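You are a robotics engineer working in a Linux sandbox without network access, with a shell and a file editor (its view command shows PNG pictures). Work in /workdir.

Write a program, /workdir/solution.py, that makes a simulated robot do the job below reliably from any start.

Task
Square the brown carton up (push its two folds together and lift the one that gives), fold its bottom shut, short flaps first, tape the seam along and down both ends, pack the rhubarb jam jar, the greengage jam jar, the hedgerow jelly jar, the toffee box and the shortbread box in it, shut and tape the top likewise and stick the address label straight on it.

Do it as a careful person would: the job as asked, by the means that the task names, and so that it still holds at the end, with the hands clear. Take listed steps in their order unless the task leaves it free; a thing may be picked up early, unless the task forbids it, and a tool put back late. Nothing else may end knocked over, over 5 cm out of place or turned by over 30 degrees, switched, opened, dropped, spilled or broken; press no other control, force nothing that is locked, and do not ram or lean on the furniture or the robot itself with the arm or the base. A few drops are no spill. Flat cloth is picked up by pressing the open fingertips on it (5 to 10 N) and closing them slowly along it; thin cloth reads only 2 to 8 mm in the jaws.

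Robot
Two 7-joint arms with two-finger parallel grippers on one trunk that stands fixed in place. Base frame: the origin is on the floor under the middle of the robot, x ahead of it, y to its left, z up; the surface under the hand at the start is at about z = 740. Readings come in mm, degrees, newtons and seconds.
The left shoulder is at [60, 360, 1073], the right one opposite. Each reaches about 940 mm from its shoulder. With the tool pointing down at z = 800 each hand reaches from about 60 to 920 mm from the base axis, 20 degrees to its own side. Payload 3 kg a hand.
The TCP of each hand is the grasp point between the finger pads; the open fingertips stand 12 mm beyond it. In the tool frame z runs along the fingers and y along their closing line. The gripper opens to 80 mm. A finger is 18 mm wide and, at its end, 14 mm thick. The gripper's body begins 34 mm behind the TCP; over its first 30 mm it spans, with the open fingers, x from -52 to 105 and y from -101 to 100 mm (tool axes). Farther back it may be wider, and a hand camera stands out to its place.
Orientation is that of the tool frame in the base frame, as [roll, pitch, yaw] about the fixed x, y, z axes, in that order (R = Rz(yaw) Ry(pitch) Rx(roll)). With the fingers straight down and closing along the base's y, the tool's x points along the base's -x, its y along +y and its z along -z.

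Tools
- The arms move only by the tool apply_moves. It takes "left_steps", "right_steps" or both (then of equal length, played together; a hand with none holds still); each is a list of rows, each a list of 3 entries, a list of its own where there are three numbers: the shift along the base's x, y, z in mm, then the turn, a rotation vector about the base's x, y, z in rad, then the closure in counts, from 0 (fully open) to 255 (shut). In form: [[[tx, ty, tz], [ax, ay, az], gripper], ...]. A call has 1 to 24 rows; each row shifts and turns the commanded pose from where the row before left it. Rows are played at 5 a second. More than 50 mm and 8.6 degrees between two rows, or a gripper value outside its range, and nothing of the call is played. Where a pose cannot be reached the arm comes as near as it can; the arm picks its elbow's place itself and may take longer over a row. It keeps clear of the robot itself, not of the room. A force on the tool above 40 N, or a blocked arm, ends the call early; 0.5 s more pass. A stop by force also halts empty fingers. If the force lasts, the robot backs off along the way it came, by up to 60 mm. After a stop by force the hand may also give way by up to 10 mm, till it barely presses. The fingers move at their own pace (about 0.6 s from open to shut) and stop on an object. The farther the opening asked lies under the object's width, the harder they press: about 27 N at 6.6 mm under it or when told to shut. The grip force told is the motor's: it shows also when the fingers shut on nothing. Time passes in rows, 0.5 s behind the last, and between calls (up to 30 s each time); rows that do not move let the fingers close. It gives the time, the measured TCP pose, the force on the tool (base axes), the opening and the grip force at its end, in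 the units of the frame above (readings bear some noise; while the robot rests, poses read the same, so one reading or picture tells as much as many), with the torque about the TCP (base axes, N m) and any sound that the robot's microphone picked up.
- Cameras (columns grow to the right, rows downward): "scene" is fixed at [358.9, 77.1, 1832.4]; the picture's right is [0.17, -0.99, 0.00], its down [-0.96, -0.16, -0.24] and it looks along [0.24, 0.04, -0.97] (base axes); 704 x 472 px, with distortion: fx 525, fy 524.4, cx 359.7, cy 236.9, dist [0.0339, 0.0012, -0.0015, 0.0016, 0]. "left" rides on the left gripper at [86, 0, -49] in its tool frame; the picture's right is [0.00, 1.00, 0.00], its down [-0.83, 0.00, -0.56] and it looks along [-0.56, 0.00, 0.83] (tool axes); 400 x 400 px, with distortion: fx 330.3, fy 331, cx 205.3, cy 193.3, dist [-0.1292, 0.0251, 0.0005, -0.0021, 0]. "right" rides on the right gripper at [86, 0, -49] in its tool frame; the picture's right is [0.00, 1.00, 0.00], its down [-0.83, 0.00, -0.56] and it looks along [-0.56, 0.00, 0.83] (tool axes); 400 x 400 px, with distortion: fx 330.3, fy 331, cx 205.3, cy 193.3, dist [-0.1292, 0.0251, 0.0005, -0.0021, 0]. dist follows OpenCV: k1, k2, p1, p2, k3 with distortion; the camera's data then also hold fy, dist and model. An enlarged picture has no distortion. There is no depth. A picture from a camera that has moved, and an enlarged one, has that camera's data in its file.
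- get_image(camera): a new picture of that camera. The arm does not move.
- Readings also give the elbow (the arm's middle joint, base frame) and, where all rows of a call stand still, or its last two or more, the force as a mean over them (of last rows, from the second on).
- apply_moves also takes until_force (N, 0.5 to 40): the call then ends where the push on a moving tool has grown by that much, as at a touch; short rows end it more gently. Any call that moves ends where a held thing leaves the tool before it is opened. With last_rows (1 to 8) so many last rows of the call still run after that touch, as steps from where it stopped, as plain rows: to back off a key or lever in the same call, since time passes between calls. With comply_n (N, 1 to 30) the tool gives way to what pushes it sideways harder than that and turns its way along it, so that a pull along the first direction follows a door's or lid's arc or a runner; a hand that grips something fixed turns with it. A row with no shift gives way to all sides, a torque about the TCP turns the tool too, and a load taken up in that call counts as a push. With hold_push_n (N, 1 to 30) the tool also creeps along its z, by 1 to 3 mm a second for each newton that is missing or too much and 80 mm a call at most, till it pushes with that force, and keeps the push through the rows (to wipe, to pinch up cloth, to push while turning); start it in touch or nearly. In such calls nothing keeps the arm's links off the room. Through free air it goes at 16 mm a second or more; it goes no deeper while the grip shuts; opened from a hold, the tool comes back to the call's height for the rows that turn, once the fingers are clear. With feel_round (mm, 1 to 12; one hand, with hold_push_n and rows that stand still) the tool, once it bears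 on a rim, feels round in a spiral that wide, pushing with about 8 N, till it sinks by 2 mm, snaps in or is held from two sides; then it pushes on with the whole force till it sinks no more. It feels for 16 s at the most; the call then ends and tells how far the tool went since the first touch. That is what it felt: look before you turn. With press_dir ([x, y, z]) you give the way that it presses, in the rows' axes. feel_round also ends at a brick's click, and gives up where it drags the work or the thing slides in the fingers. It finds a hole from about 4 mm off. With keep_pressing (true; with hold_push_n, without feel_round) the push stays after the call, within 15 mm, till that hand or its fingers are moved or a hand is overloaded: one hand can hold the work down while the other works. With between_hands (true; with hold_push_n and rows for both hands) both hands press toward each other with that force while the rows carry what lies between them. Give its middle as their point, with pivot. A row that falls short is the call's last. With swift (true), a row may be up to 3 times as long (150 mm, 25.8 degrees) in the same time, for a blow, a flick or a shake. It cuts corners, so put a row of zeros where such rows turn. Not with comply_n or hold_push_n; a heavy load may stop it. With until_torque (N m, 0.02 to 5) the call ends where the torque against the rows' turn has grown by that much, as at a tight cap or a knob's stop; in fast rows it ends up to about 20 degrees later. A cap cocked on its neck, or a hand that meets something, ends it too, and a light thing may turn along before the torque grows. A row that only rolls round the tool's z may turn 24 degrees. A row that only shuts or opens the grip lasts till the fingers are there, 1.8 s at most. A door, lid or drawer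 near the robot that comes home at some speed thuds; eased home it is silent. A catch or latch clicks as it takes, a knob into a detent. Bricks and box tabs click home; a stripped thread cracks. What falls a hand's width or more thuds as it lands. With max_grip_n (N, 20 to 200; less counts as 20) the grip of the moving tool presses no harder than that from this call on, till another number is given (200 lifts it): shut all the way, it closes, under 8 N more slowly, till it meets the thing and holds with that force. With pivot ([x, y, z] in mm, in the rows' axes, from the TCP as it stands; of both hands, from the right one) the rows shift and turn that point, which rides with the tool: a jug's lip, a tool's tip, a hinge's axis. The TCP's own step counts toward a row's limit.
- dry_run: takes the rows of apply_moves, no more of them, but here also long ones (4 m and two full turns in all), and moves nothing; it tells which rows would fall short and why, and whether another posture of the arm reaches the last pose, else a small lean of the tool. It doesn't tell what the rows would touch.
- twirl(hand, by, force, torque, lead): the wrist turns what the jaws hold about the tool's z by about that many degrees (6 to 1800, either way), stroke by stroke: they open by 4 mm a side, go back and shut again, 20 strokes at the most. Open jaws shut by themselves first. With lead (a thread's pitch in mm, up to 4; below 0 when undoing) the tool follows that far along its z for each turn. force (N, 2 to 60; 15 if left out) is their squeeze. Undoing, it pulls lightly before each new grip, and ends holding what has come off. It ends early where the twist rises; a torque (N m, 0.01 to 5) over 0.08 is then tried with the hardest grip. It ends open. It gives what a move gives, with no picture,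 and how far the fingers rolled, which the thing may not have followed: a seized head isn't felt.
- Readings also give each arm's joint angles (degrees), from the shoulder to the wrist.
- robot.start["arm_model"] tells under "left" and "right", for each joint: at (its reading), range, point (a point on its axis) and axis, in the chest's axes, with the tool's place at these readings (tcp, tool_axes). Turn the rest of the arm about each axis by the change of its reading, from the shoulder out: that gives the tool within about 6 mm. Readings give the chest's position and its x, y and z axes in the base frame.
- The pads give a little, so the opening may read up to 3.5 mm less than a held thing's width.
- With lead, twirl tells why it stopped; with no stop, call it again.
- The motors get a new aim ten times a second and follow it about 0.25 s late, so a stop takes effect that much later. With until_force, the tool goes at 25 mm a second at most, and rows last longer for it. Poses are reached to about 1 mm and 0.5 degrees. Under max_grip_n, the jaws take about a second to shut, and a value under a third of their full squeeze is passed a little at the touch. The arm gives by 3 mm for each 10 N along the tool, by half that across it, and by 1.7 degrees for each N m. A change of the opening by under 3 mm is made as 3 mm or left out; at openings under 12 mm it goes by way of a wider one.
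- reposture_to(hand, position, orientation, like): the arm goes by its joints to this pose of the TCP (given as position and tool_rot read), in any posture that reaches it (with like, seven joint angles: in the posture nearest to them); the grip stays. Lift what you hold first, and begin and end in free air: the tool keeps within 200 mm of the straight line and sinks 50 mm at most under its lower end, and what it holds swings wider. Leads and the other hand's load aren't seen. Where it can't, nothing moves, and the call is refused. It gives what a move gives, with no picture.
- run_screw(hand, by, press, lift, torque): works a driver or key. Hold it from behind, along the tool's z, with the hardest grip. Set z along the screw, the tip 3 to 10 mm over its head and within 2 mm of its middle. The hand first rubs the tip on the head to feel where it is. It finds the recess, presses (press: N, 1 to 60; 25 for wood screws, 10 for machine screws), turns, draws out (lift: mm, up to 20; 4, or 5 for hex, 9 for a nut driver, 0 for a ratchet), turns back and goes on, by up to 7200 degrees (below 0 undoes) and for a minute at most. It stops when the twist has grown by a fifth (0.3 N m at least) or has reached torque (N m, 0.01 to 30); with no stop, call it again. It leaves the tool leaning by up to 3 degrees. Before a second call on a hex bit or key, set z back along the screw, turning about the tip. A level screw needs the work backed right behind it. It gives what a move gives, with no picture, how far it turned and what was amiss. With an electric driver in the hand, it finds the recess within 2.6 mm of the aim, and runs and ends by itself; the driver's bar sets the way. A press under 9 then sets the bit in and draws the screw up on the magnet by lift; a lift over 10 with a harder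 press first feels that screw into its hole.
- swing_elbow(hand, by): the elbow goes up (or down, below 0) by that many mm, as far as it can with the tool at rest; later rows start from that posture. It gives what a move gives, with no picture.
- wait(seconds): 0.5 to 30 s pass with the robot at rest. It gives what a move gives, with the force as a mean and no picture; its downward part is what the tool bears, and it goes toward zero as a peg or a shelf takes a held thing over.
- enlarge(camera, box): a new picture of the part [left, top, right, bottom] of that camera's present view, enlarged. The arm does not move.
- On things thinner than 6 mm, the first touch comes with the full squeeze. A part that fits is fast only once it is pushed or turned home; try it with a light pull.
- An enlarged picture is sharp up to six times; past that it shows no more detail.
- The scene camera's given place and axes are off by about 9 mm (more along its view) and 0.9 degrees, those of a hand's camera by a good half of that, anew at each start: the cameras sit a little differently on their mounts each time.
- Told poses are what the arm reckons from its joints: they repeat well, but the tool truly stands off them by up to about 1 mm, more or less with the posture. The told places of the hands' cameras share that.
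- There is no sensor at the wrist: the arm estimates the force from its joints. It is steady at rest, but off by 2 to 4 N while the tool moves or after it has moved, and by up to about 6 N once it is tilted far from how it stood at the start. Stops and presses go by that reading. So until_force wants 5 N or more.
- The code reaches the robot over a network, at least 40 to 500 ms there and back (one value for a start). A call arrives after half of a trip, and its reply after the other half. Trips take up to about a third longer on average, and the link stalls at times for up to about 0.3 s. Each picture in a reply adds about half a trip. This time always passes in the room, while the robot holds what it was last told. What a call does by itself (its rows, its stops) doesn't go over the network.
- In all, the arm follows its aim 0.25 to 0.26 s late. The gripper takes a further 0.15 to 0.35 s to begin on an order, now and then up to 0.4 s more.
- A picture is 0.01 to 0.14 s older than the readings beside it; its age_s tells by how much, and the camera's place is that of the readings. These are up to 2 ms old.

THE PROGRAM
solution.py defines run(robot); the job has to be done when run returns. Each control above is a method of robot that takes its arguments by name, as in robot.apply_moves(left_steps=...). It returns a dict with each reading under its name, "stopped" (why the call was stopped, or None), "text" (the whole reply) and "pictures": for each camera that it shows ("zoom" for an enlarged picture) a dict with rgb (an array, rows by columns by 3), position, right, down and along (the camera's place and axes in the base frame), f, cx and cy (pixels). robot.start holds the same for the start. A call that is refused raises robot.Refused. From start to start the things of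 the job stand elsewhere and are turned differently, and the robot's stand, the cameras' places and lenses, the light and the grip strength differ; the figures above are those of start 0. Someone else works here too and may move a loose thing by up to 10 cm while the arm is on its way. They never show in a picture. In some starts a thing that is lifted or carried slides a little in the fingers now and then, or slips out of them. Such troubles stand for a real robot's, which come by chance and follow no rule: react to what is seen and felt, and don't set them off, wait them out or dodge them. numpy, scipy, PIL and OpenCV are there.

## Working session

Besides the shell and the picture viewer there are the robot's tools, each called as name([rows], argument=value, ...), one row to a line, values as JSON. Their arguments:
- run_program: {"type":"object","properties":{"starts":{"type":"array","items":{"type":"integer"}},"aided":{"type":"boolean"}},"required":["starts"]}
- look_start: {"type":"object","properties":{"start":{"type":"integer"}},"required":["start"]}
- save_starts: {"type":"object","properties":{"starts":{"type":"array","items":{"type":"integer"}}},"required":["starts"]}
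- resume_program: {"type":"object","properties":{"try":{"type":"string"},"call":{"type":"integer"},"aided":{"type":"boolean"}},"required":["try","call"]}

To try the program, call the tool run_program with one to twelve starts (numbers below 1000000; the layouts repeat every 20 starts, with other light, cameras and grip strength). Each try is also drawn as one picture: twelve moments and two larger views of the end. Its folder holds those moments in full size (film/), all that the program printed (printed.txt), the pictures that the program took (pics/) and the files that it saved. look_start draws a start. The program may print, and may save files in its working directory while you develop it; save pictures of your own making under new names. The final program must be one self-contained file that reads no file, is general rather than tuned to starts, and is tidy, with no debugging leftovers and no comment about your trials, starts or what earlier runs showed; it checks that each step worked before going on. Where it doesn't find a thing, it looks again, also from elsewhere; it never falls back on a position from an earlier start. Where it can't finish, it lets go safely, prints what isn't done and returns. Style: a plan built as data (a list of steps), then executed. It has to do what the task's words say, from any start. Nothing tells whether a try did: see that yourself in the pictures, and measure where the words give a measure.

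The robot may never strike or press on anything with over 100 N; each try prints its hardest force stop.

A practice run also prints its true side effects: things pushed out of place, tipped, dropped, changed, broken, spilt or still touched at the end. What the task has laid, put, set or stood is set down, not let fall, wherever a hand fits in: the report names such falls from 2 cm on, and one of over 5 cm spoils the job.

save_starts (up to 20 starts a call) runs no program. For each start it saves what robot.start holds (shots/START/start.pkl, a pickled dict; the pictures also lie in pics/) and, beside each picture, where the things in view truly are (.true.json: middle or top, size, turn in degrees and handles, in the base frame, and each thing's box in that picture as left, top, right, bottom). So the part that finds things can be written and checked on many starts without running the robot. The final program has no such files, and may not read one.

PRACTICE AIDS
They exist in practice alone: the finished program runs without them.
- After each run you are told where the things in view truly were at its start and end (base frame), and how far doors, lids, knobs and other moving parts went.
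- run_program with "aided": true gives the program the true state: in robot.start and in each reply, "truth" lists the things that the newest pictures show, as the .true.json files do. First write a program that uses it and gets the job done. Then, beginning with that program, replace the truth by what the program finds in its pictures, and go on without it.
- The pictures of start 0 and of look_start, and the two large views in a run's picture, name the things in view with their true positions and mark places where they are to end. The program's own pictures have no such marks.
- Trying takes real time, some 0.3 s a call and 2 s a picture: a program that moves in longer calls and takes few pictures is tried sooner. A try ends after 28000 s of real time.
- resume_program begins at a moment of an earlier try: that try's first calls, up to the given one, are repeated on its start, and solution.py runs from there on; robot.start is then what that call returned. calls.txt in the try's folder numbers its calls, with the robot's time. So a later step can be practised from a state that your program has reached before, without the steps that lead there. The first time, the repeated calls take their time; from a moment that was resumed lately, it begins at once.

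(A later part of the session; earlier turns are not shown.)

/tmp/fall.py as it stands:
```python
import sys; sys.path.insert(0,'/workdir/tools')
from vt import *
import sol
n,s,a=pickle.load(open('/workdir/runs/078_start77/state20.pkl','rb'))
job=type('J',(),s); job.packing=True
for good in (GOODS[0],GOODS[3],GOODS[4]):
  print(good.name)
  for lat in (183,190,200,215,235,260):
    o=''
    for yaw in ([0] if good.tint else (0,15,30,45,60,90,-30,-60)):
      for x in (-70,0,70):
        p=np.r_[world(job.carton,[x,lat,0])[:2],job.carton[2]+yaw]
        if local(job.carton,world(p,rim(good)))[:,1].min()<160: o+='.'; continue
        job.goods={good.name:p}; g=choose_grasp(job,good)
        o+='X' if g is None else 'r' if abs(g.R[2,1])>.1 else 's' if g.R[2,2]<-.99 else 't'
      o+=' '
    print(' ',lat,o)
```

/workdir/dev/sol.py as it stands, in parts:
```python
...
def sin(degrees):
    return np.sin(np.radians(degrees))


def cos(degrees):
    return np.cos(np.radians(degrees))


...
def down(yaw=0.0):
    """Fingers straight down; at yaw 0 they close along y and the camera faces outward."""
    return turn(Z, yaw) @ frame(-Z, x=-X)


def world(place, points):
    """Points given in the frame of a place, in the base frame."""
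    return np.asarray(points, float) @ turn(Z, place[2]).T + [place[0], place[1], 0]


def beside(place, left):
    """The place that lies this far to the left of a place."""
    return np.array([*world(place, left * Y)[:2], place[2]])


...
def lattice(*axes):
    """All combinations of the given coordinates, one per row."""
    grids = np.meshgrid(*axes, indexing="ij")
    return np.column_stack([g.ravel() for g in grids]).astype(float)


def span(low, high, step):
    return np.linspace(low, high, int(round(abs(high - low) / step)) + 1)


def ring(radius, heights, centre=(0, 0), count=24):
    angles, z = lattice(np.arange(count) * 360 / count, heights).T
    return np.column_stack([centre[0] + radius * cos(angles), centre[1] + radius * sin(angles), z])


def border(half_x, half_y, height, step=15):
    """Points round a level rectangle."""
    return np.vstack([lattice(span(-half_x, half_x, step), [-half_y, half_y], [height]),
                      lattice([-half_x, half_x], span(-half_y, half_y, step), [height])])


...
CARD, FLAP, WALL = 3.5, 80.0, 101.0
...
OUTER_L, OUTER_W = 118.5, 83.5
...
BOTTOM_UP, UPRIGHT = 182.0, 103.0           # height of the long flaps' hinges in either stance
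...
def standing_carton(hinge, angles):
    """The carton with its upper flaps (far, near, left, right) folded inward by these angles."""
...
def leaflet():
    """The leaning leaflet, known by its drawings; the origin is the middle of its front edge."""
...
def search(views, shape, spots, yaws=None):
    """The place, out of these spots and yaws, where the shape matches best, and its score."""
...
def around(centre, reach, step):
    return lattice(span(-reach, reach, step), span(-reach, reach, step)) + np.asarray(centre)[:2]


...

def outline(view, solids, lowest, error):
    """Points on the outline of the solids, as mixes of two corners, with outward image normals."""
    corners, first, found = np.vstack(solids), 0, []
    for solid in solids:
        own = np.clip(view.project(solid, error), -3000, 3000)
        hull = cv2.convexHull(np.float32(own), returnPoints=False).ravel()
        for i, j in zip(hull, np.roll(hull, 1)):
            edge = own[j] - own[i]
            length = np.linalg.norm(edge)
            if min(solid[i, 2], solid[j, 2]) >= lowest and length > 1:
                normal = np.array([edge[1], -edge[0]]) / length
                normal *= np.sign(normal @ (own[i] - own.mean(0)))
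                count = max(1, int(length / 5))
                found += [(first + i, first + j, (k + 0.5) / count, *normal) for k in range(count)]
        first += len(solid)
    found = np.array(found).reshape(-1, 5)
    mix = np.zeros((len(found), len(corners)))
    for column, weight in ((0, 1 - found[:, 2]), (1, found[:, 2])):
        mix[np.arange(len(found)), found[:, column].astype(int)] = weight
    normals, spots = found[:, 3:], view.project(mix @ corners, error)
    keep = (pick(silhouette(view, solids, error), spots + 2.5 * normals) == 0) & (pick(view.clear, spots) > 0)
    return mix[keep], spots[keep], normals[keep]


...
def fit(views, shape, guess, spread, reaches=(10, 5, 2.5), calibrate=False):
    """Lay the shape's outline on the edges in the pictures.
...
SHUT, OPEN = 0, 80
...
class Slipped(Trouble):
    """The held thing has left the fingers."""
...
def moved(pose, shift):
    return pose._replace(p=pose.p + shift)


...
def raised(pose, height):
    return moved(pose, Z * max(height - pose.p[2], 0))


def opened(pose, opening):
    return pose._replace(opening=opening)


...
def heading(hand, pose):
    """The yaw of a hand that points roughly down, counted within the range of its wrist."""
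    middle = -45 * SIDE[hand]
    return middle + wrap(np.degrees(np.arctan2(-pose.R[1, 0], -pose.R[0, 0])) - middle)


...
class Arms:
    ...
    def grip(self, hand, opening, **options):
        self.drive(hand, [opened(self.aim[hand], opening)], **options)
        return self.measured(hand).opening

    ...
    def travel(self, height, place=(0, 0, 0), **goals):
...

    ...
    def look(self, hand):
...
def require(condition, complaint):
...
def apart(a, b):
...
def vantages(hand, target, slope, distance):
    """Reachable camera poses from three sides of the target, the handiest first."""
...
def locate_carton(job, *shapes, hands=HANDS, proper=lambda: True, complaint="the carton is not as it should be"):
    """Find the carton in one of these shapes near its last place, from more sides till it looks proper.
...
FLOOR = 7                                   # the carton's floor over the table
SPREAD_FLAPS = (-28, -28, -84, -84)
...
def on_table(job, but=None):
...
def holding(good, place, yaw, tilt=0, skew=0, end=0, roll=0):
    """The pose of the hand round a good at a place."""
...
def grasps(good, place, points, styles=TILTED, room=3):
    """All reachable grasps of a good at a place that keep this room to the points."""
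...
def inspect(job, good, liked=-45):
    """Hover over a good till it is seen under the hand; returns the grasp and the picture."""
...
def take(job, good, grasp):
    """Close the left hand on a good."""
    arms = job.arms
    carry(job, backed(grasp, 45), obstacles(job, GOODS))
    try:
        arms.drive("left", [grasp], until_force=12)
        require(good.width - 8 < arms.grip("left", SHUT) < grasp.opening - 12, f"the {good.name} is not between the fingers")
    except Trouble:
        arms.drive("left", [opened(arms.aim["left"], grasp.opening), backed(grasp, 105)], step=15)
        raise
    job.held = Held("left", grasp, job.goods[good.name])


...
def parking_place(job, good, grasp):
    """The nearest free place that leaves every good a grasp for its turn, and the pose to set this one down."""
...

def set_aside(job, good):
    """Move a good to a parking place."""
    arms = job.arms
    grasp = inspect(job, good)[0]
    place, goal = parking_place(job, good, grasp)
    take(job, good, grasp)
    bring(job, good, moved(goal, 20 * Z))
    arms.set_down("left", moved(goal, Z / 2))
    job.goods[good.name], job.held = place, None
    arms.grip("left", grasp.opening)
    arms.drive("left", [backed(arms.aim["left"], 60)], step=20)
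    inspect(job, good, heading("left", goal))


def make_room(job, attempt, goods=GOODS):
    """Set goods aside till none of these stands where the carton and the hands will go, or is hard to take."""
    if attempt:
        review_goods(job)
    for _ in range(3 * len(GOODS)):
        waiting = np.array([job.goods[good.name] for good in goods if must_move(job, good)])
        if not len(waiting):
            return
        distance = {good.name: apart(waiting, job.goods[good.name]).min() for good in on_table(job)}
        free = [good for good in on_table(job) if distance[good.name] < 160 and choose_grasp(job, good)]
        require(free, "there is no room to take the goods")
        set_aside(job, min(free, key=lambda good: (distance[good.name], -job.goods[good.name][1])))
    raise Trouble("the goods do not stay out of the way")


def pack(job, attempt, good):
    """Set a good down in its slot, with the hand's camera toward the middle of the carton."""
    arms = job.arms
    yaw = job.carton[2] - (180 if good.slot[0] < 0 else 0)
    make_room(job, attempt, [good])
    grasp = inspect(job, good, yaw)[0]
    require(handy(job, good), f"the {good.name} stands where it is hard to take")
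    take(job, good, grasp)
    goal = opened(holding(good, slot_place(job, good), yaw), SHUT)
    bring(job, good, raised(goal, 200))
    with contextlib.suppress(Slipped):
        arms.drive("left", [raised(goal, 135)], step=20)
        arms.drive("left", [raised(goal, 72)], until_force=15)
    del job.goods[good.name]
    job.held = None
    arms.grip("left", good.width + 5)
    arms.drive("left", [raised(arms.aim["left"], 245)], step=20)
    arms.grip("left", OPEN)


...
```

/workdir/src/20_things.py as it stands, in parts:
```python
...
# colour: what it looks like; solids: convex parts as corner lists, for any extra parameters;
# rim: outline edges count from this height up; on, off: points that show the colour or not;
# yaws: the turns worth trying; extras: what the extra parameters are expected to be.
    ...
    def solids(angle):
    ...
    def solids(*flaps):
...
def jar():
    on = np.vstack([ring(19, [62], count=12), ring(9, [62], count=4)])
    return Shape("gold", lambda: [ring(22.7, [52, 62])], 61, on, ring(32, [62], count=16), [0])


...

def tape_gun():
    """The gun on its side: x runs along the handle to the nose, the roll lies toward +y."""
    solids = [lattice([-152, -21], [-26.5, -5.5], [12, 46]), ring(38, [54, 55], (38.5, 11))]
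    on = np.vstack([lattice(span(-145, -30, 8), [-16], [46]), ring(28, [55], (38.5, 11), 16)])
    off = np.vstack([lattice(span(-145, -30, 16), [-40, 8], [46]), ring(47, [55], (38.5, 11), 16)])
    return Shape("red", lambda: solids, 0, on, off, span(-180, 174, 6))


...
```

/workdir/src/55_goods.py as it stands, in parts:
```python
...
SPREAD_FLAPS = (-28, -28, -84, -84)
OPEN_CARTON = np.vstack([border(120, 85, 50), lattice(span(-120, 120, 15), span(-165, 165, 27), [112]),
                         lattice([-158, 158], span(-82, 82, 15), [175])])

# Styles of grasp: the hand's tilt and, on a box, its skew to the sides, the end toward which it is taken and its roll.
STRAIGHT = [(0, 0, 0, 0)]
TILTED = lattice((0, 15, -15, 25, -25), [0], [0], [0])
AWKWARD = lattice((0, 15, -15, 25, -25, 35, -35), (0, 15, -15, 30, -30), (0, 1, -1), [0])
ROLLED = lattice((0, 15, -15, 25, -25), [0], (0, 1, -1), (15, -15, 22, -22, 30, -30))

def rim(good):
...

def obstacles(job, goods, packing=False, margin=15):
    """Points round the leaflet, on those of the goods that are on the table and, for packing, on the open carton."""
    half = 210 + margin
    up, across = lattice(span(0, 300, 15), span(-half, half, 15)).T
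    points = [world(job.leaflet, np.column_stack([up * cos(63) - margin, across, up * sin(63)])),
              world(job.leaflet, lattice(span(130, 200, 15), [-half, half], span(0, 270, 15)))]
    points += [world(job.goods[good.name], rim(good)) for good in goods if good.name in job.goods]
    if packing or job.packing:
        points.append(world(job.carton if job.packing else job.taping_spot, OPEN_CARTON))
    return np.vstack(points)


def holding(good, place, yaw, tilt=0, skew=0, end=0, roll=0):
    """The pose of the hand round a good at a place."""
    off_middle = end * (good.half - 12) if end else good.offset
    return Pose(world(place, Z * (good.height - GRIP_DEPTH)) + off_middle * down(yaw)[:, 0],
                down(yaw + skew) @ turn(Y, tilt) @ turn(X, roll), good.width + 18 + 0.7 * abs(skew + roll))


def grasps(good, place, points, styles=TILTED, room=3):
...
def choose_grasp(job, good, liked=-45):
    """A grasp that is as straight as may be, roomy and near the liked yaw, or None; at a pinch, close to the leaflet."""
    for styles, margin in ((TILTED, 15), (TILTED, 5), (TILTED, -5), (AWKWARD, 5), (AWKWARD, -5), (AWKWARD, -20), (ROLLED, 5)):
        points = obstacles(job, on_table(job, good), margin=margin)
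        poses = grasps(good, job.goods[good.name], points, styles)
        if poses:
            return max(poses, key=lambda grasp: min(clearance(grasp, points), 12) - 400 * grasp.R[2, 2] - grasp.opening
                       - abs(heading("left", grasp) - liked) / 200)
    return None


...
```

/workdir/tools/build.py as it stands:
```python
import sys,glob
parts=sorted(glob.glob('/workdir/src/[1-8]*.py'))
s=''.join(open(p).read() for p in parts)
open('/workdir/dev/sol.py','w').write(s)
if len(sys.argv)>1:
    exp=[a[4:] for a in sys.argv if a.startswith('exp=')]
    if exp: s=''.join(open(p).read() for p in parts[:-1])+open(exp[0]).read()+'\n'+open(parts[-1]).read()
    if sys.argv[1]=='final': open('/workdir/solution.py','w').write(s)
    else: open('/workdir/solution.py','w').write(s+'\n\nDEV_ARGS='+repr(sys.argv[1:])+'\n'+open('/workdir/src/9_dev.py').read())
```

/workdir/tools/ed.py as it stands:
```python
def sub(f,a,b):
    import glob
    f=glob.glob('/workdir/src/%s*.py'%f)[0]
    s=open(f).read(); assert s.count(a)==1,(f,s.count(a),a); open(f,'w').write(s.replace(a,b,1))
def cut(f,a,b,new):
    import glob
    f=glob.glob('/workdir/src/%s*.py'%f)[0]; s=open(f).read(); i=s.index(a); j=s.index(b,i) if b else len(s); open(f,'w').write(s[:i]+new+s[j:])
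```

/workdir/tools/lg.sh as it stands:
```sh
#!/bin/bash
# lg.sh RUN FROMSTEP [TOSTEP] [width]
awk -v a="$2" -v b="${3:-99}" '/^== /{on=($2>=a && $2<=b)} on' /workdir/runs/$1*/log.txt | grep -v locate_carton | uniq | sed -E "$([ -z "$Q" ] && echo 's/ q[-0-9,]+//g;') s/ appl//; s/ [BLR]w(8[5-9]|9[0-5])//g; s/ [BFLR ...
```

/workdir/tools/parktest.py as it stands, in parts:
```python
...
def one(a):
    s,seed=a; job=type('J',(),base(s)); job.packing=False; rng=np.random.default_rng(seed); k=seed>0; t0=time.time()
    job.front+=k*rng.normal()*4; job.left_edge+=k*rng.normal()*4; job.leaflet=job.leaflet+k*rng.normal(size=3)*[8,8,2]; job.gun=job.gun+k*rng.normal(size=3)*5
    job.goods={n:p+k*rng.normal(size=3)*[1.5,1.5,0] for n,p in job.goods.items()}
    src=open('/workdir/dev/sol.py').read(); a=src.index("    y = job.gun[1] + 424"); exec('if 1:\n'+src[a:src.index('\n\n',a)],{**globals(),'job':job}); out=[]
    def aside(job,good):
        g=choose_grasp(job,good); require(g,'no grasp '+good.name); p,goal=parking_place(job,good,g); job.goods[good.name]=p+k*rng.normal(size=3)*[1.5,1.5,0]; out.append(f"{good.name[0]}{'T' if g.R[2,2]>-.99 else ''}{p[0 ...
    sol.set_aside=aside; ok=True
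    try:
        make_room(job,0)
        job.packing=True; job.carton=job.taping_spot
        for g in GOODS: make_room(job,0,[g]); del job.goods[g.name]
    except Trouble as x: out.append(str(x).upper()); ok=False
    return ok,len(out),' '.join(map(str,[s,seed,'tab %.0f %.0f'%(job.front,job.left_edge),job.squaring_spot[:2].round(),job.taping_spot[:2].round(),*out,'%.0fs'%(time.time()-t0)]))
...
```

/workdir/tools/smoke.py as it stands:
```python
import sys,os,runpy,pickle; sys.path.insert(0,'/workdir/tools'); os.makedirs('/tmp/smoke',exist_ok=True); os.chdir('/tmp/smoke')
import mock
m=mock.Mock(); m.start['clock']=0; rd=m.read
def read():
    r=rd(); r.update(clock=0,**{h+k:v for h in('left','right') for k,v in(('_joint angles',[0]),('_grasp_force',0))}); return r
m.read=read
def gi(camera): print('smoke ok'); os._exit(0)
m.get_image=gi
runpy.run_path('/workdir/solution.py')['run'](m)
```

```bash
cd /workdir; python3 - <<'E'
import sys; sys.path.insert(0,'tools')
from ed import *
cut('55','OPEN_CARTON = ','\n# Styles of grasp','')
sub('55','(15, -15, 22, -22, 30, -30))','(15, -15, 22, -22))')
cut('55','def obstacles(job','def holding','''def obstacles(job, goods, packing=False, margin=15):
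    """Points on the leaflet, on those of the goods that are on the table and, for packing, on the open carton.

    A smaller margin lets the hand nearer to the leaflet and brush the long flaps, which give way.
    """
    half = 210 + margin
    up, across = lattice(span(0, 300, 15), span(-half, half, 15)).T
    points = [world(job.leaflet, np.column_stack([up * cos(63) - margin, across, up * sin(63)])),
              world(job.leaflet, lattice(span(130, 200, 15), [-half, half], span(0, 270, 15)))]
    points += [world(job.goods[good.name], rim(good)) for good in goods if good.name in job.goods]
    if packing or job.packing:
        x, y = lattice(span(-120, 120, 15), span(-165, 165, 27)).T
        parts = [border(120, 85, 50), lattice([-158, 158], span(-82, 82, 15), [175]),
                 np.column_stack([x, y, np.interp(np.abs(y), [OUTER_W, 165], [112, 97 + margin])])]
        points.append(world(job.carton if job.packing else job.taping_spot, np.vstack(parts)))
    return np.vstack(points)


''')
sub('55','''    """A grasp that is as straight as may be, roomy and near the liked yaw, or None; at a pinch, close to the leaflet."""
    for styles, margin in ((TILTED, 15), (TILTED, 5), (TILTED, -5), (AWKWARD, 5), (AWKWARD, -5), (AWKWARD, -20), (ROLLED, 5)):
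''','''    """A grasp that is as straight as may be, roomy and near the liked yaw, or None."""
    for styles, margin in ((TILTED, 15), (TILTED, 5), (TILTED, -5), (AWKWARD, 5), (AWKWARD, -5), (AWKWARD, -20), (ROLLED, -20)):
''')
E
sed -n 1,16p src/55_goods.py; python3 tools/build.py; python3 /tmp/fall.py; grep -n "^==" runs/078_start73/log.txt | sed -n 16,24p; grep -c "left the tool" runs/078_start73/log.txt runs/078_start70/log.txt runs/078_start60/log.txt;  grep  "^!!" runs/078_start73/log.txt runs/078_start70/log.txt runs/078_start60/log.txt | cut -c1-150; grep "^== 20" runs/078_start{70,60}/log.txt
```

```text
# ------------------------------------------------------------------ the goods

GRIP_DEPTH = 7                              # how far under its top a good is taken
FLOOR = 7                                   # the carton's floor over the table
SPREAD_FLAPS = (-28, -28, -84, -84)

# Styles of grasp: the hand's tilt and, on a box, its skew to the sides, the end toward which it is taken and its roll.
STRAIGHT = [(0, 0, 0, 0)]
TILTED = lattice((0, 15, -15, 25, -25), [0], [0], [0])
AWKWARD = lattice((0, 15, -15, 25, -25, 35, -35), (0, 15, -15, 30, -30), (0, 1, -1), [0])
ROLLED = lattice((0, 15, -15, 25, -25), [0], (0, 1, -1), (15, -15, 22, -22))


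def rim(good):
    return ring(good.half, [good.height]) if good.tint else border(good.half, good.width / 2, good.height, 8)

rhubarb jam jar
  183 ... 
  190 ttt 
  200 ttt 
  215 ttt 
  235 sss 
  260 sss 
toffee box
  183 XXX ... ... ... ... ... ... ... 
  190 XXX XXX ... ... ... ... ... ... 
  200 XXX XXt ttt ttt ttt ttt ttt ttt 
  215 XXX ttt tts sst tts sss stt stt 
  235 ttt ttt sss ttt sss sss sss sss 
  260 ttt sss tss sss sss sss sst sss 
shortbread box
  183 XXX ... ... ... ... ... ... ... 
  190 XXX XXt ... ... ... ... ... ... 
  200 XXX XXt ttt ... ... ..t ttt ... 
  215 XXt rrt tts sst tts sss stt stt 
  235 trt tts sst ttt sss sss tss sss 
  260 ttt sss tst sss sss sss tst sss 
320:== 14 turn the carton upright @278 t=707 
341:== 15 spread the top flaps @296 t=748 
361:== 16 pack the rhubarb jam jar @313 t=820 
375:== 17 pack the greengage jam jar @325 t=844 
389:== 18 pack the hedgerow jelly jar @337 t=872 
403:== 19 pack the toffee box @349 t=898 
417:== 20 pack the shortbread box @361 t=926 
432:== 21 fold the short top flaps @374 t=955 
460:== 22 fold the long top flaps @398 t=1058 
runs/078_start73/log.txt:0
runs/078_start70/log.txt:0
runs/078_start60/log.txt:0
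runs/078_start73/log.txt:!! square the carton up: stopped in row 14 (right hand): the force on the tool passed its limit at 40 N (the readings are fro
runs/078_start73/log.txt:!! The carton is packed, taped and labelled.
runs/078_start70/log.txt:!! The carton is packed, taped and labelled.
runs/078_start60/log.txt:!! The carton is packed, taped and labelled.
runs/078_start70/log.txt:== 20 pack the shortbread box @316 t=792 
runs/078_start60/log.txt:== 20 pack the shortbread box @314 t=752 
```

```bash
cd /workdir; python3 - <<'E'
import sys; sys.path.insert(0,'tools')
from ed import *
cut('55','        x, y = lattice(span(-120, 120, 15)','        points.append(world(job.carton if','''        x, reach, side = lattice(span(-120, 120, 15), span(0, FLAP, 20), (1, -1)).T
        flaps = np.column_stack([x, side * (85 + reach * cos(15 - margin)), 112 - reach * sin(15 - margin)])
        parts = [flaps, border(120, 85, 50), border(120, 85, 112), lattice([-158, 158], span(-82, 82, 15), [175])]
''')
E
python3 tools/build.py; python3 /tmp/fall.py
```

```text
rhubarb jam jar
  183 ... 
  190 ttt 
  200 ttt 
  215 ttt 
  235 sss 
  260 sss 
toffee box
  183 XXX ... ... ... ... ... ... ... 
  190 XXX XXt ... ... ... ... ... ... 
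  200 XXX ttt ttt ttt ttt ttt ttt ttt 
  215 ttt sst tts sst tts sss stt stt 
  235 tst ttt sst ttt sss sss tss sss 
  260 ttt ttt tss sss sss sss sst sss 
shortbread box
  183 XXX ... ... ... ... ... ... ... 
  190 XXX XXt ... ... ... ... ... ... 
  200 XXt stt ttt ... ... ..t ttt ... 
  215 ttt sst tts sst tts sss stt stt 
  235 tst tts sst ttt sss sss tss sss 
  260 ttt ttt tst sss sss sss tst sss 
```

```bash
cd /workdir; python3 - <<'E'
import sys; sys.path.insert(0,'tools')
from ed import *
sub('55','packing=False, margin=15):','packing=False, margin=15, sag=0):')
sub('55','''    A smaller margin lets the hand nearer to the leaflet and brush the long flaps, which give way.
''','''    margin is kept round the leaflet; sag is the angle by which a finger may press the long flaps down.
''')
sub('55','side * (85 + reach * cos(15 - margin)), 112 - reach * sin(15 - margin)])','side * (85 + reach * cos(sag)), 112 - reach * sin(sag)])')
sub('55','''    for styles, margin in ((TILTED, 15), (TILTED, 5), (TILTED, -5), (AWKWARD, 5), (AWKWARD, -5), (AWKWARD, -20), (ROLLED, -20)):
        points = obstacles(job, on_table(job, good), margin=margin)
''','''    for styles, *leeway in ((TILTED, 15), (TILTED, 5), (TILTED, -5), (AWKWARD, 5), (AWKWARD, -5), (AWKWARD, -20),
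                            (ROLLED, 5, 58)):
        points = obstacles(job, on_table(job, good), False, *leeway)
''')
sub('55','(15, -15, 22, -22))','(20, -20))')
sub('55','''    make_room(job, attempt, [good])
    grasp = inspect''','''    make_room(job, attempt, [good])
    if attempt:
        locate_carton(job, standing_carton(UPRIGHT, SPREAD_FLAPS), hands=["left"])
    yaw = job.carton[2] - (180 if good.slot[0] < 0 else 0)
    grasp = inspect''')
sub('55','''    arms = job.arms
    yaw = job.carton[2] - (180 if good.slot[0] < 0 else 0)
    make_room''','''    arms = job.arms
    make_room''')
E
python3 tools/build.py; python3 /tmp/fall.py | tail -14
cat > dev/exp_drop.py <<'E'
_bring = bring
DROPS = [(0, 197, 0), (30, 187, 0), (-40, 150, 20)]
def bring(job, good, goal):
    if DROPS and goal.p[2] > 150:
        x, y, yaw = DROPS.pop(0)
        pose = opened(holding(good, np.r_[world(job.carton, [x, y, 0])[:2], 0], job.carton[2] + yaw), SHUT)
        _bring(job, good, raised(pose, 190))
        job.arms.grip("left", OPEN); job.arms.grip("left", SHUT)
        raise Slipped("dropped for the test")
    _bring(job, good, goal)
_lay = lay_label
def lay_label(job, attempt): _lay(job, 1)
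E
python3 tools/build.py tries=3 from=078_start60:20 at=24 exp=dev/exp_drop.py; python3 -u tools/smoke.py
```

```text
toffee box
  183 rrr ... ... ... ... ... ... ... 
  190 rrr rrt ... ... ... ... ... ... 
  200 rrr rrt rrt ttt ttt ttt trr ttt 
  215 rrt rrt tts sst tts sss stt stt 
  235 trt ttt sss ttt sss sss sss sss 
  260 ttt sss tss sss sss sss sst sss 
shortbread box
  183 rrr ... ... ... ... ... ... ... 
  190 rrr rrt ... ... ... ... ... ... 
  200 rrt rrt ttt ... ... ..t ttt ... 
  215 rrt rrt tts sst tts sss stt stt 
  235 trt tts sst ttt sss sss tss sss 
  260 ttt sss tst sss sss sss tst sss 
smoke ok
```

resume_program(try="078_start60", call=314, aided=true)

```text
start 60: the program ran to its end; ended at 897 s after 85 calls; force stops 0; side effects: shortbread box was let fall 4 cm into its place; picture: runs/079_start60/film.png
truly, at the start (base frame, mm): brown carton middle [576.0, 115.0, 742.0], turned -75.0 degrees; rhubarb jam jar middle [629.0, 390.0, 771.0], turned -165.0 degrees; brown carton inside top [533.0, 103.0, 823.0], turned -75.0 degrees; greengage jam jar middle [727.0, 374.0, 771.0], turned -154.0 degrees; hedgerow jelly jar middle [596.0, 306.0, 771.0], turned 161.0 degrees; toffee box middle [701.0, 473.0, 770.0], turned -24.0 degrees; shortbread box middle [837.0, 418.0, 767.0], turned 154.0 degrees; address label middle [735.0, -370.0, 815.0], turned -90.0 degrees; brown carton back bottom flap middle [529.0, -63.0, 751.0], turned to 0.0 degrees (shut 90.0, open 0.0); brown carton front bottom flap middle [488.0, 91.0, 742.0], turned to 0.0 degrees (shut 90.0, open 0.0); brown carton left bottom flap middle [482.0, 126.0, 748.0], turned to 0.0 degrees (shut 90.0, open 0.0); brown carton back wall middle [617.0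, -40.0, 751.0], turned to 178.0 degrees (shut 90.0, open 0.0); brown carton left wall middle [567.0, 149.0, 748.0], turned to 2.0 degrees (shut 90.0, open 0.0)
truly, at the end (base frame, mm): brown carton middle [569.0, 179.0, 792.0], turned -3.0 degrees; rhubarb jam jar middle [502.0, 125.0, 778.0], turned 179.0 degrees; brown carton inside top [565.0, 97.0, 748.0], turned -3.0 degrees; greengage jam jar middle [635.0, 122.0, 778.0], turned -156.0 degrees; hedgerow jelly jar middle [568.0, 122.0, 774.0], turned 160.0 degrees; toffee box middle [519.0, 73.0, 777.0], turned 177.0 degrees; shortbread box middle [535.0, 251.0, 868.0], turned -162.0 degrees; address label middle [735.0, -370.0, 815.0], turned -90.0 degrees; brown carton front top flap middle [571.0, 219.0, 840.0], turned to -93.8 degrees (shut 90.0, open 0.0); brown carton left top flap middle [433.0, 102.0, 876.0], turned to -25.5 degrees (shut 90.0, open 0.0); brown carton left wall middle [451.0, 102.0, 792.0], turned to 88.2 degrees (shut 90.0, open 0.0)
truly, parts that move: brown carton back bottom flap turns from 90 (shut) to 0 (open) degrees: 0 at the start, -0.4 to 90.3 on the way, 90 at the end; brown carton front bottom flap turns from 90 (shut) to 0 (open) degrees: 0 at the start, 0 to 90.3 on the way, 90 at the end; brown carton left bottom flap turns from 90 (shut) to 0 (open) degrees: 0 at the start, 0 to 143.5 on the way, 89.7 at the end; brown carton back wall turns from 90 (shut) to 0 (open) degrees: 178 at the start, 49.3 to 178 on the way, 91.8 at the end; brown carton left wall turns from 90 (shut) to 0 (open) degrees: 2 at the start, 2 to 130.7 on the way, 88.2 at the end; brown carton back top flap turns from 90 (shut) to 0 (open) degrees: 0 at the start, -139.1 to 1.7 on the way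, -84.2 at the end; brown carton front top flap turns from 90 (shut) to 0 (open) degrees: 0 at the start, -140.2 to 1.5 on the way, -93.8 at the end; brown carton left top flap turns from 90 (shut) to 0 (open) degrees: 0 at the start, -25.6 to 0.1 on the way, -25.5 at the end
pack the shortbread box: dropped for the test
pack the shortbread box: dropped for the test
pack the shortbread box: dropped for the test
pack the shortbread box: there is no room to take the goods
pack the shortbread box: there is no room to take the goods
pack the shortbread box: there is no room to take the goods
pack the shortbread box: there is no room to take the goods
pack the shortbread box: there is no room to take the goods
Not done: pack the shortbread box; check the shortbread box; fold the short top flaps; fold the long top flaps
```

```bash
cd /workdir; tools/lg.sh 079_start60 24 24 150 | grep -v "fit card" | head -110
```

```text
== 24 pack the shortbread box @314 t=752 
315 carry:850 |l 814,412,157 F-1,-0,0 w58 (569,193,792 y-2.0 t90) Ft-85 
316 carry:850 |l 826,426,154 F-1,-0,1 w58 (569,193,792 y-2.0 t90) Ft-85 
 fit yellow [841.8 421.7 -25.8] -> [838.2 419.6 -25.9] [94]
318 carry:850 |l 826,427,93 F-2,0,0 w58 Ft-85 
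319 take:906 |l 826,427,48 F-0,-1,2 w58 Ft-85 
320 take:907 |l 826,427,49 F-0,-1,2 w39g29 <shor -14,-1,21 t0> Ft-85 
321 carry:850 |l 561,310,190 F-1,-1,0 w39g29 <shor -14,0,21 t0> Bt-84 Ft-85 Lt-26 
 moved shortbread box 575,310,909 -> 575,310,767 t0 seen 321
322 bring:1694 |l 561,310,190 F-1,-1,2 w80 Bt-84 Ft-85 Lt-26 ['heard: thud'] 
323 bring:1694 |l 561,310,190 F-1,-1,2 w0g23 Bt-84 Ft-85 Lt-26 
!! pack the shortbread box: dropped for the test
324 free_hand:1747 |l 562,311,331 F-0,-0,-0 w0g23 Bt-84 Ft-85 Lt-26 
325 free_hand:1748 repo |l 826,425,300 F-1,-1,1 w0g23 Ft-85 
326 free_hand:1753 |l 826,425,300 F-1,-2,1 w58 Ft-85 
327 free_hand:1754 |l 826,425,300 F-1,-1,1 w58 Ft-85 
 est [569.9 111.3 -1.6]
== 24 pack the shortbread box @327 t=778 AGAIN
329 pinpoint:727 |l 484,356,368 F-1,-1,1 w80 Ft-85 Lt-26 
 fit yellow [574. 311.9 -15.9] -> [576.7 310.7 -2.2] [100]
331 carry:850 |l 565,348,147 F-1,-1,1 w72 (569,193,792 y-2.0 t90) Ft-85 Lt-26 Rt-26 
 fit yellow [576.7 313.7 -2.2] -> [576.2 311.5 -2.1] [95]
333 carry:850 |l 564,328,92 F-0,-0,3 w72 (569,193,792 y-2.0 t90) Ft-85 Lt-26 Rt-26 
 moved rhubarb jam jar 503,139,778 -> 503,132,778 t0 seen 333
 moved greengage jam jar 636,137,778 -> 636,130,778 t0 seen 333
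 moved hedgerow jelly jar 569,137,775 -> 569,130,775 t0 seen 333
 moved toffee box 521,87,777 -> 520,80,777 t0 seen 333
334 take:906 |l 563,313,49 F-1,2,4 w72 (569,186,792 y-2.0 t90) Ft-106 Lt-26 Rt-26 
335 take:907 |l 564,313,50 F-2,2,6 w44g29 <shor -13,4,22 t2> (569,186,792 y-2.0 t90) Ft-91 Lt-26 Rt-26 
336 carry:850 |l 574,385,68 F-0,-1,0 w42g29 <shor -13,3,24 t13> (569,186,792 y-2.0 t90) Ft-85 Lt-26 Rt-26 
337 set_down:583 |l 575,385,56 F-2,-1,1 w42g28 <shor -13,3,25 t13> (569,186,792 y-2.0 t90) Ft-85 Lt-26 Rt-26 stopped in row 1 (left hand): the force o
 moved shortbread box 578,372,771 -> 584,372,767 t0 seen 337
338 set_aside:982 |l 575,385,56 F-2,-1,2 w72 (569,186,792 y-2.0 t90) Ft-85 Lt-26 Rt-26 
339 set_aside:983 |l 574,385,115 F-1,-0,0 w72 (569,186,792 y-2.0 t90) Ft-85 Lt-26 Rt-26 
340 carry:850 |l 574,386,153 F1,-0,-0 w58 (569,186,792 y-2.0 t90) Ft-85 Lt-26 Rt-26 
 fit yellow [589. 375. 90.] -> [586.9 373.1 89.9] [98]
349 carry:850 |l 587,386,153 F-1,-2,1 w58 (569,186,792 y-2.0 t90) Ft-85 Lt-26 Rt-26 
 fit yellow [589.9 370.1 89.9] -> [587. 372.8 89.7] [98]
351 carry:850 |l 587,387,93 F-2,-0,0 w58 (569,186,792 y-2.0 t90) Bt-84 Ft-85 Lt-26 
352 take:906 |l 586,386,47 F1,-0,2 w58 (569,186,792 y-2.0 t90) Bt-84 Ft-85 Lt-26 
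353 take:907 |l 586,386,48 F1,-1,2 w39g29 <shor -14,-0,21 t0> (569,186,792 y-2.0 t90) Bt-84 Ft-85 Lt-26 
354 carry:850 |l 592,290,190 F-0,2,1 w39g29 <shor -14,1,20 t1> (569,186,792 y-2.0 t90) Bt-84 Ft-85 Lt-26 
 moved shortbread box 606,290,910 -> 606,290,767 t0 seen 354
355 bring:1694 |l 592,290,190 F-0,2,2 w80 (569,186,792 y-2.0 t90) Bt-84 Ft-85 Lt-26 ['heard: thud'] 
356 bring:1694 |l 592,290,190 F-0,2,2 w0g23 (569,186,792 y-2.0 t90) Bt-84 Ft-85 Lt-26 
!! pack the shortbread box: dropped for the test
357 free_hand:1747 |l 592,289,330 F1,-1,-0 w0g23 (569,186,792 y-2.0 t90) Bt-84 Ft-85 Lt-26 
358 free_hand:1748 repo |l 587,386,300 F-2,-2,2 w0g23 (569,186,792 y-2.0 t90) Bt-84 Ft-85 Lt-26 
359 free_hand:1753 |l 587,386,300 F-2,-2,2 w58 (569,186,792 y-2.0 t90) Bt-84 Ft-85 Lt-26 
360 free_hand:1754 |l 587,386,300 F-2,-2,2 w58 (569,186,792 y-2.0 t90) Bt-84 Ft-85 Lt-26 
 est [570.1 102.3 -1.6]
== 24 pack the shortbread box @360 t=835 AGAIN
 fit yellow [586.2 275.7 79.7] -> [586.2 275.7 79.7] [0]
 fit yellow [610.2 293.7 0. ] -> [608. 290.7 -1.8] [100]
362 carry:850 |l 597,327,146 F-1,-1,2 w72 (569,186,792 y-2.0 t90) Ft-85 Lt-26 Rt-26 
 fit yellow [605. 296.7 -1.8] -> [606.5 291.8 -1.5] [95]
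364 carry:850 |l 595,308,90 F-1,-1,2 w72 (569,186,792 y-2.0 t90) Ft-99 Lt-26 Rt-26 
365 take:906 |l 594,292,49 F-2,-0,5 w72 (569,186,792 y-2.0 t90) Ft-133 Lt-26 Rt-26 
366 take:907 |l 594,293,49 F-4,1,6 w44g29 <shor -12,5,21 t2> (569,185,792 y-2.0 t90) Ft-115 Lt-26 Rt-26 
367 carry:850 |l 604,385,66 F-1,-1,0 w41g29 <shor -13,2,24 t11> (569,179,792 y-3.0 t90) Ft-72 Lt-26 Rt-26 
368 set_down:583 |l 604,385,55 F-2,-0,0 w41g28 <shor -13,3,25 t9> (569,179,792 y-3.0 t90) Ft-72 Lt-26 Rt-26 stopped in row 1 (left hand): the force on
369 set_aside:982 |l 604,385,55 F-1,-0,1 w72 (569,179,792 y-3.0 t90) Ft-72 Lt-26 Rt-26 
370 set_aside:983 |l 605,384,115 F-0,-0,1 w72 (569,179,792 y-3.0 t90) Ft-72 Lt-26 Rt-26 
371 carry:850 |l 604,384,154 F0,0,-0 w58 (569,179,792 y-3.0 t90) Ft-72 Lt-26 Rt-26 
 fit yellow [607. 375. 90.] -> [611.2 372.2 90.4] [100]
380 carry:850 |l 611,386,154 F0,-1,1 w58 (569,179,792 y-3.0 t90) Ft-72 Lt-26 Rt-26 
 fit yellow [614.2 369.2 90.4] -> [611.3 372.3 90.2] [100]
382 carry:850 |l 611,386,95 F-1,-1,1 w58 (569,179,792 y-3.0 t90) Ft-72 Lt-26 
383 take:906 |l 611,386,48 F-2,0,2 w58 (569,179,792 y-3.0 t90) Ft-72 Lt-26 
384 take:907 |l 611,386,49 F-1,1,2 w39g28 <shor -14,-1,21 t0> (569,179,792 y-3.0 t90) Ft-72 Lt-26 
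385 carry:850 |l 521,243,190 F-0,-1,-2 w39g29 <shor -14,1,21 t0> (569,179,792 y-3.0 t90) Ft-72 Lt-26 
 moved shortbread box 534,248,909 -> 535,251,868 t4 seen 385
386 bring:1694 |l 522,243,190 F-2,-1,1 w80 (569,179,792 y-3.0 t90) Ft-94 Lt-26 
387 bring:1694 |l 522,243,190 F-2,-1,0 w0g23 (569,179,792 y-3.0 t90) Ft-94 Lt-26 
!! pack the shortbread box: dropped for the test
388 free_hand:1747 |l 521,244,330 F0,1,0 w0g23 (569,179,792 y-3.0 t90) Bt-84 Ft-94 Lt-26 
389 free_hand:1748 repo |l 611,386,300 F-0,-2,2 w0g23 (569,179,792 y-3.0 t90) Ft-94 Lt-26 
390 free_hand:1753 |l 611,385,300 F-0,-2,2 w58 (569,179,792 y-3.0 t90) Ft-94 Lt-26 
391 free_hand:1754 |l 611,385,300 F-0,-2,2 w58 (569,179,792 y-3.0 t90) Ft-94 Lt-26 
 est [568.3 94.9 -2.1]
== 24 pack the shortbread box @391 t=890 AGAIN
 fit yellow [539.5 163.3 -80. ] -> [546.1 169.3 -60.3] [27]
393 pinpoint:727 |l 431,281,368 F-2,1,1 w80 (569,179,792 y-3.0 t90) Bt-84 Ft-94 Lt-26 Rt-26 
 fit yellow [608.9 238.3 10. ] -> [614.1 227.3 18.6] [100]
!! pack the shortbread box: there is no room to take the goods
 est [568.3 94.9 -2.1]
== 24 pack the shortbread box @394 t=893 AGAIN
 fit yellow [608.1 233.3 18.6] -> [614.2 227.4 18.6] [100]
!! pack the shortbread box: there is no room to take the goods
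 est [568.3 94.9 -2.1]
== 24 pack the shortbread box @395 t=893 AGAIN
 fit yellow [608.2 233.4 18.6] -> [614.1 227.3 18.7] [100]
!! pack the shortbread box: there is no room to take the goods
 est [568.3 94.9 -2.1]
== 24 pack the shortbread box @396 t=893 AGAIN
 fit yellow [608.1 233.3 18.7] -> [614.2 227.3 18.7] [100]
!! pack the shortbread box: there is no room to take the goods
 est [568.3 94.9 -2.1]
== 24 pack the shortbread box @397 t=893 AGAIN
 fit yellow [605.2 233.3 18.7] -> [614.2 227.3 18.7] [100]
!! pack the shortbread box: there is no room to take the goods
 est [568.3 94.9 -2.1]
399 clear_hands:1704 |l 450,400,370 F-1,-1,1 w80 |r 450,-400,370 F-0,-0,-2 w80 (569,179,792 y-3.0 t90) Ft-94 Lt-26 
!! Not done: pack the shortbread box; check the shortbread box; fold the short top flaps; fold the long top flaps; tape the top; put the tape gun back
```

```bash
cd /workdir; grep -h "left the tool" runs/0[5-7]*/log.txt | grep -v '^!!' | sed -E 's/ q[-0-9,]+//; s/\([^)]*t[0-9]+\)//; s/[BFLR][tbw]-?[0-9]+//g; s/ +/ /g' | cut -c1-170; sed -n '/^def pack/,$p' src/55_goods.py
```

```text
299 carry:770 appl |l 731,374,205 F1,-1,-0 w0 stopped in row 5 (left hand): the held thing left the tool; the commanded pose is now the measured one
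63 carry:770 appl |l 545,315,135 F0,2,-2 w27 stopped in row 4 (left hand): the held thing left the tool; the commanded pose is now the measured one
74 carry:792 appl |l 427,293,135 F1,-2,-2 w0 stopped in row 5 (left hand): the held thing left the tool; the commanded pose is now the measured one
52 carry:792 appl |l 466,326,137 F1,0,-3 w0 stopped in row 4 (left hand): the held thing left the tool; the commanded pose is now the measured one
385 carry_gun:1318 appl |r 471,-219,120 F-1,1,1 w0 stopped in row 4 (right hand): the held thing left the tool; the commanded pose is now the measured one
347 carry:835 appl |l 749,385,244 F-0,1,-0 w0g16 stopped in row 6 (left hand): the held thing left the tool; the commanded pose is now the measured one
360 carry:835 appl |l 686,255,245 F0,1,-2 w2 ['heard: thud'] stopped in row 10 (left hand): the held thing left the tool; the commanded pose is now the measured one
41 carry:835 appl |l 655,326,127 F-0,-1,-1 w0g20 stopped in row 4 (left hand): the held thing left the tool; the commanded pose is now the measured one
333 carry:835 appl |l 570,294,246 F-1,2,0 w4 ['heard: thud'] stopped in row 12 (left hand): the held thing left the tool; the commanded pose is now the measured one
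215 carry_gun:1405 appl |r 571,-248,104 F0,-1,0 w0g34 ['heard: thud'] stopped in row 8 (right hand): the held thing left the tool; the commanded pose is now the measured 
297 carry:835 appl |l 706,308,245 F2,1,0 w6 ['heard: thud'] stopped in row 6 (left hand): the held thing left the tool; the commanded pose is now the measured one
def pack(job, attempt, good):
    """Set a good down in its slot, with the hand's camera toward the middle of the carton."""
    arms = job.arms
    make_room(job, attempt, [good])
    if attempt:
        locate_carton(job, standing_carton(UPRIGHT, SPREAD_FLAPS), hands=["left"])
    yaw = job.carton[2] - (180 if good.slot[0] < 0 else 0)
    grasp = inspect(job, good, yaw)[0]
    require(handy(job, good), f"the {good.name} stands where it is hard to take")
    take(job, good, grasp)
    goal = opened(holding(good, slot_place(job, good), yaw), SHUT)
    bring(job, good, raised(goal, 200))
    with contextlib.suppress(Slipped):
        arms.drive("left", [raised(goal, 135)], step=20)
        arms.drive("left", [raised(goal, 72)], until_force=15)
    del job.goods[good.name]
    job.held = None
    arms.grip("left", good.width + 5)
    arms.drive("left", [raised(arms.aim["left"], 245)], step=20)
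    arms.grip("left", OPEN)


def check_packed(job, attempt, good):
    """The good's top has to show in its slot."""
    slot = slot_place(job, good)
    if attempt:
        job.arms.travel(245, left=camera_pose(world(slot, 60 * Z), -60 * attempt, 10, 300))
    shape = good.shape._replace(on=good.shape.on + FLOOR * Z, off=good.shape.off + FLOOR * Z)
    require(search([job.arms.look("left")], shape, around(slot, 15 + 6 * attempt, 3), [slot[2]])[1] > 0.3,
            f"the {good.name} is not in its slot")
```

```bash
cd /workdir; python3 - <<'E'
import sys; sys.path.insert(0,'tools')
from ed import *
sub('20','# rim: outline edges count from this height up; on, off:','# rim: outline edges count from this far over a part\'s foot; on, off:')
sub('20','[ring(22.7, [52, 62])], 61,','[ring(22.7, [52, 62])], 9,')
sub('20','def tape_gun():','''def perched(shape, height):
    """A good's shape when it stands about this high over the table; the parameter is the true height."""
    return shape._replace(solids=lambda height: [solid + height * Z for solid in shape.solids()],
                          on=shape.on + height * Z, off=shape.off + height * Z)


def tape_gun():''')
sub('30','''            if min(solid[i, 2], solid[j, 2]) >= lowest and length > 1:''','''            if min(solid[i, 2], solid[j, 2]) >= solid[:, 2].min() + rim and length > 1:''')
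sub('30','def outline(view, solids, lowest, error):','def outline(view, solids, rim, error):')
sub('55','''def set_aside(job, good):
    """Move a good to a parking place."""
    arms = job.arms
    grasp = inspect(job, good)[0]
    place, goal = parking_place(job, good, grasp)
''','''def set_aside(job, good, grasp, perch=0):
    """Move a good that stands this high over the table to a parking place."""
    arms = job.arms
    place, goal = parking_place(job, good, moved(grasp, -perch * Z))
''')
sub('55','''        set_aside(job, min(free, key=lambda good: (distance[good.name], -job.goods[good.name][1])))
''','''        good = min(free, key=lambda good: (distance[good.name], -job.goods[good.name][1]))
        set_aside(job, good, inspect(job, good)[0])
''')
sub('55','def pack(job, attempt, good):','''def take_off_carton(job, good):
    """If a good has fallen on the left flap or on the packed goods, set it back on the table."""
    views, spots = [], around(beside(job.carton, 60), 120, 5)
    for pose in vantages("left", world(job.carton, [0, 70, 140]), 20, 330):
        job.arms.travel(300, left=pose)
        views.append(job.arms.look("left"))
    guess, score, perch = max(((*search(views, perched(good.shape, perch), spots), perch) for perch in span(60, 110, 10)),
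                              key=lambda found: found[1])
    if score > 0.7:
        *place, perch = fit(views, perched(good.shape, perch), [*guess, perch], [10, 10, 0.01 if good.tint else 8, 10])[0]
        job.goods[good.name] = np.array(place)
        poses = grasps(good._replace(height=good.height + perch), place, obstacles(job, on_table(job, good)))
        require(poses, f"there is no room to take the {good.name}")
        set_aside(job, good, min(poses, key=lambda pose: pose.R[2, 2] + abs(heading("left", pose) + 45) / 1e4), perch)


def pack(job, attempt, good):''')
sub('55','''    arms = job.arms
    make_room(job, attempt, [good])
''','''    arms = job.arms
    if attempt and apart(job.goods[good.name], job.carton) < 260:
        take_off_carton(job, good)
    make_room(job, attempt, [good])
''')
sub('55','''    shape = good.shape._replace(on=good.shape.on + FLOOR * Z, off=good.shape.off + FLOOR * Z)
    require(search([job.arms.look("left")], shape, around(slot, 15 + 6 * attempt, 3), [slot[2]])[1] > 0.3,
            f"the {good.name} is not in its slot")
''','''    score = search([job.arms.look("left")], perched(good.shape, FLOOR), around(slot, 15 + 6 * attempt, 3), [slot[2]])[1]
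    require(score > 0.3, f"the {good.name} is not in its slot")
''')
E
sed -i 's/def aside(job,good):/def aside(job,good,g):/; s/sol.set_aside=aside;/sol.set_aside=aside; sol.inspect=lambda job,good,*a:(choose_grasp(job,good),None);/' tools/parktest.py
sed -i 's/^DROPS = .*/DROPS = [(-40, 150, 20), (30, 115, 60), (20, 20, 10)]/' dev/exp_drop.py
python3 tools/build.py tries=3 from=078_start60:20 at=24 exp=dev/exp_drop.py; python3 -u tools/smoke.py; python3 tools/parktest.py 2; sed -n 8,12p src/20_things.py
```

```text
smoke ok
40 40 moves [ 0  0  0 10 19 11]
BOTTOM_UP, UPRIGHT = 182.0, 103.0           # height of the long flaps' hinges in either stance
SHORT_DROP = 4.0                            # the short flaps' hinges lie this much lower
FEEDER = 75.0                               # height of the label's feeder

# colour: what it looks like; solids: convex parts as corner lists, for any extra parameters;
```

resume_program(try="078_start60", call=314, aided=true)

```text
start 60: the program ran to its end; ended at 1128 s after 171 calls; force stops 3, the hardest at 40 N; side effects: gift shortbread was dropped, not set down; shortbread box was let fall 13 cm into its place; picture: runs/080_start60/film.png
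truly, at the start (base frame, mm): brown carton middle [576.0, 115.0, 742.0], turned -75.0 degrees; rhubarb jam jar middle [629.0, 390.0, 771.0], turned -165.0 degrees; brown carton inside top [533.0, 103.0, 823.0], turned -75.0 degrees; greengage jam jar middle [727.0, 374.0, 771.0], turned -154.0 degrees; hedgerow jelly jar middle [596.0, 306.0, 771.0], turned 161.0 degrees; toffee box middle [701.0, 473.0, 770.0], turned -24.0 degrees; shortbread box middle [837.0, 418.0, 767.0], turned 154.0 degrees; address label middle [735.0, -370.0, 815.0], turned -90.0 degrees; brown carton back bottom flap middle [529.0, -63.0, 751.0], turned to 0.0 degrees (shut 90.0, open 0.0); brown carton front bottom flap middle [488.0, 91.0, 742.0], turned to 0.0 degrees (shut 90.0, open 0.0); brown carton left bottom flap middle [482.0, 126.0, 748.0], turned to 0.0 degrees (shut 90.0, open 0.0); brown carton back wall middle [617.0, -40.0, 751.0], turned to 178.0 degrees (shut 90.0, open 0.0); brown carton left wall middle [567.0, 149.0, 748.0], turned to 2.0 degrees (shut 90.0, open 0.0)
truly, at the end (base frame, mm): brown carton middle [569.0, 193.0, 792.0], turned -2.0 degrees; rhubarb jam jar middle [503.0, 139.0, 778.0], turned 179.0 degrees; brown carton inside top [567.0, 112.0, 748.0], turned -2.0 degrees; greengage jam jar middle [636.0, 137.0, 778.0], turned -156.0 degrees; hedgerow jelly jar middle [569.0, 137.0, 774.0], turned 160.0 degrees; toffee box middle [521.0, 87.0, 777.0], turned 178.0 degrees; shortbread box middle [494.0, 308.0, 760.0], turned -172.0 degrees; address label middle [735.0, -370.0, 815.0], turned -90.0 degrees; brown carton front top flap middle [571.0, 234.0, 846.0], turned to -85.2 degrees (shut 90.0, open 0.0); brown carton left top flap middle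 [435.0, 115.0, 876.0], turned to -25.6 degrees (shut 90.0, open 0.0); brown carton left wall middle [452.0, 115.0, 792.0], turned to 88.2 degrees (shut 90.0, open 0.0)
truly, parts that move: brown carton back bottom flap turns from 90 (shut) to 0 (open) degrees: 0 at the start, 0 to 90 on the way, 90 at the end; brown carton front bottom flap turns from 90 (shut) to 0 (open) degrees: 0 at the start, 0 to 90.1 on the way, 90 at the end; brown carton left bottom flap turns from 90 (shut) to 0 (open) degrees: 0 at the start, 0 to 89.8 on the way, 89.7 at the end; brown carton back wall turns from 90 (shut) to 0 (open) degrees: 178 at the start, 91.8 to 178 on the way, 91.8 at the end; brown carton left wall turns from 90 (shut) to 0 (open) degrees: 2 at the start, 2 to 88.2 on the way, 88.2 at the end; brown carton left top flap turns from 90 (shut) to 0 (open) degrees: -25.6 at the start, -25.6 to -25.6 on the way, -25.6 at the end; brown carton back top flap turns from 90 (shut) to 0 (open) degrees: -84.4 at the start, -84.4 to -84.4 on the way, -84.4 at the end; brown carton right top flap turns from 90 (shut) to 0 (open) degrees: -26.3 at the start, -26.3 to -26.3 on the way, -26.3 at the end
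pack the shortbread box: dropped for the test
pack the shortbread box: the shortbread box is not between the fingers
pack the shortbread box: the shortbread box does not stay in its place
pack the shortbread box: the shortbread box is not between the fingers
pack the shortbread box: stopped in row 1 (left hand): the force on the tool passed its limit at 40 N (the rea
pack the shortbread box: the shortbread box is not between the fingers
pack the shortbread box: stopped in row 1 (left hand): the force on the tool passed its limit at 40 N (the rea
pack the shortbread box: the shortbread box is not between the fingers
Not done: pack the shortbread box; check the shortbread box; fold the short top flaps; fold the long top flaps
```

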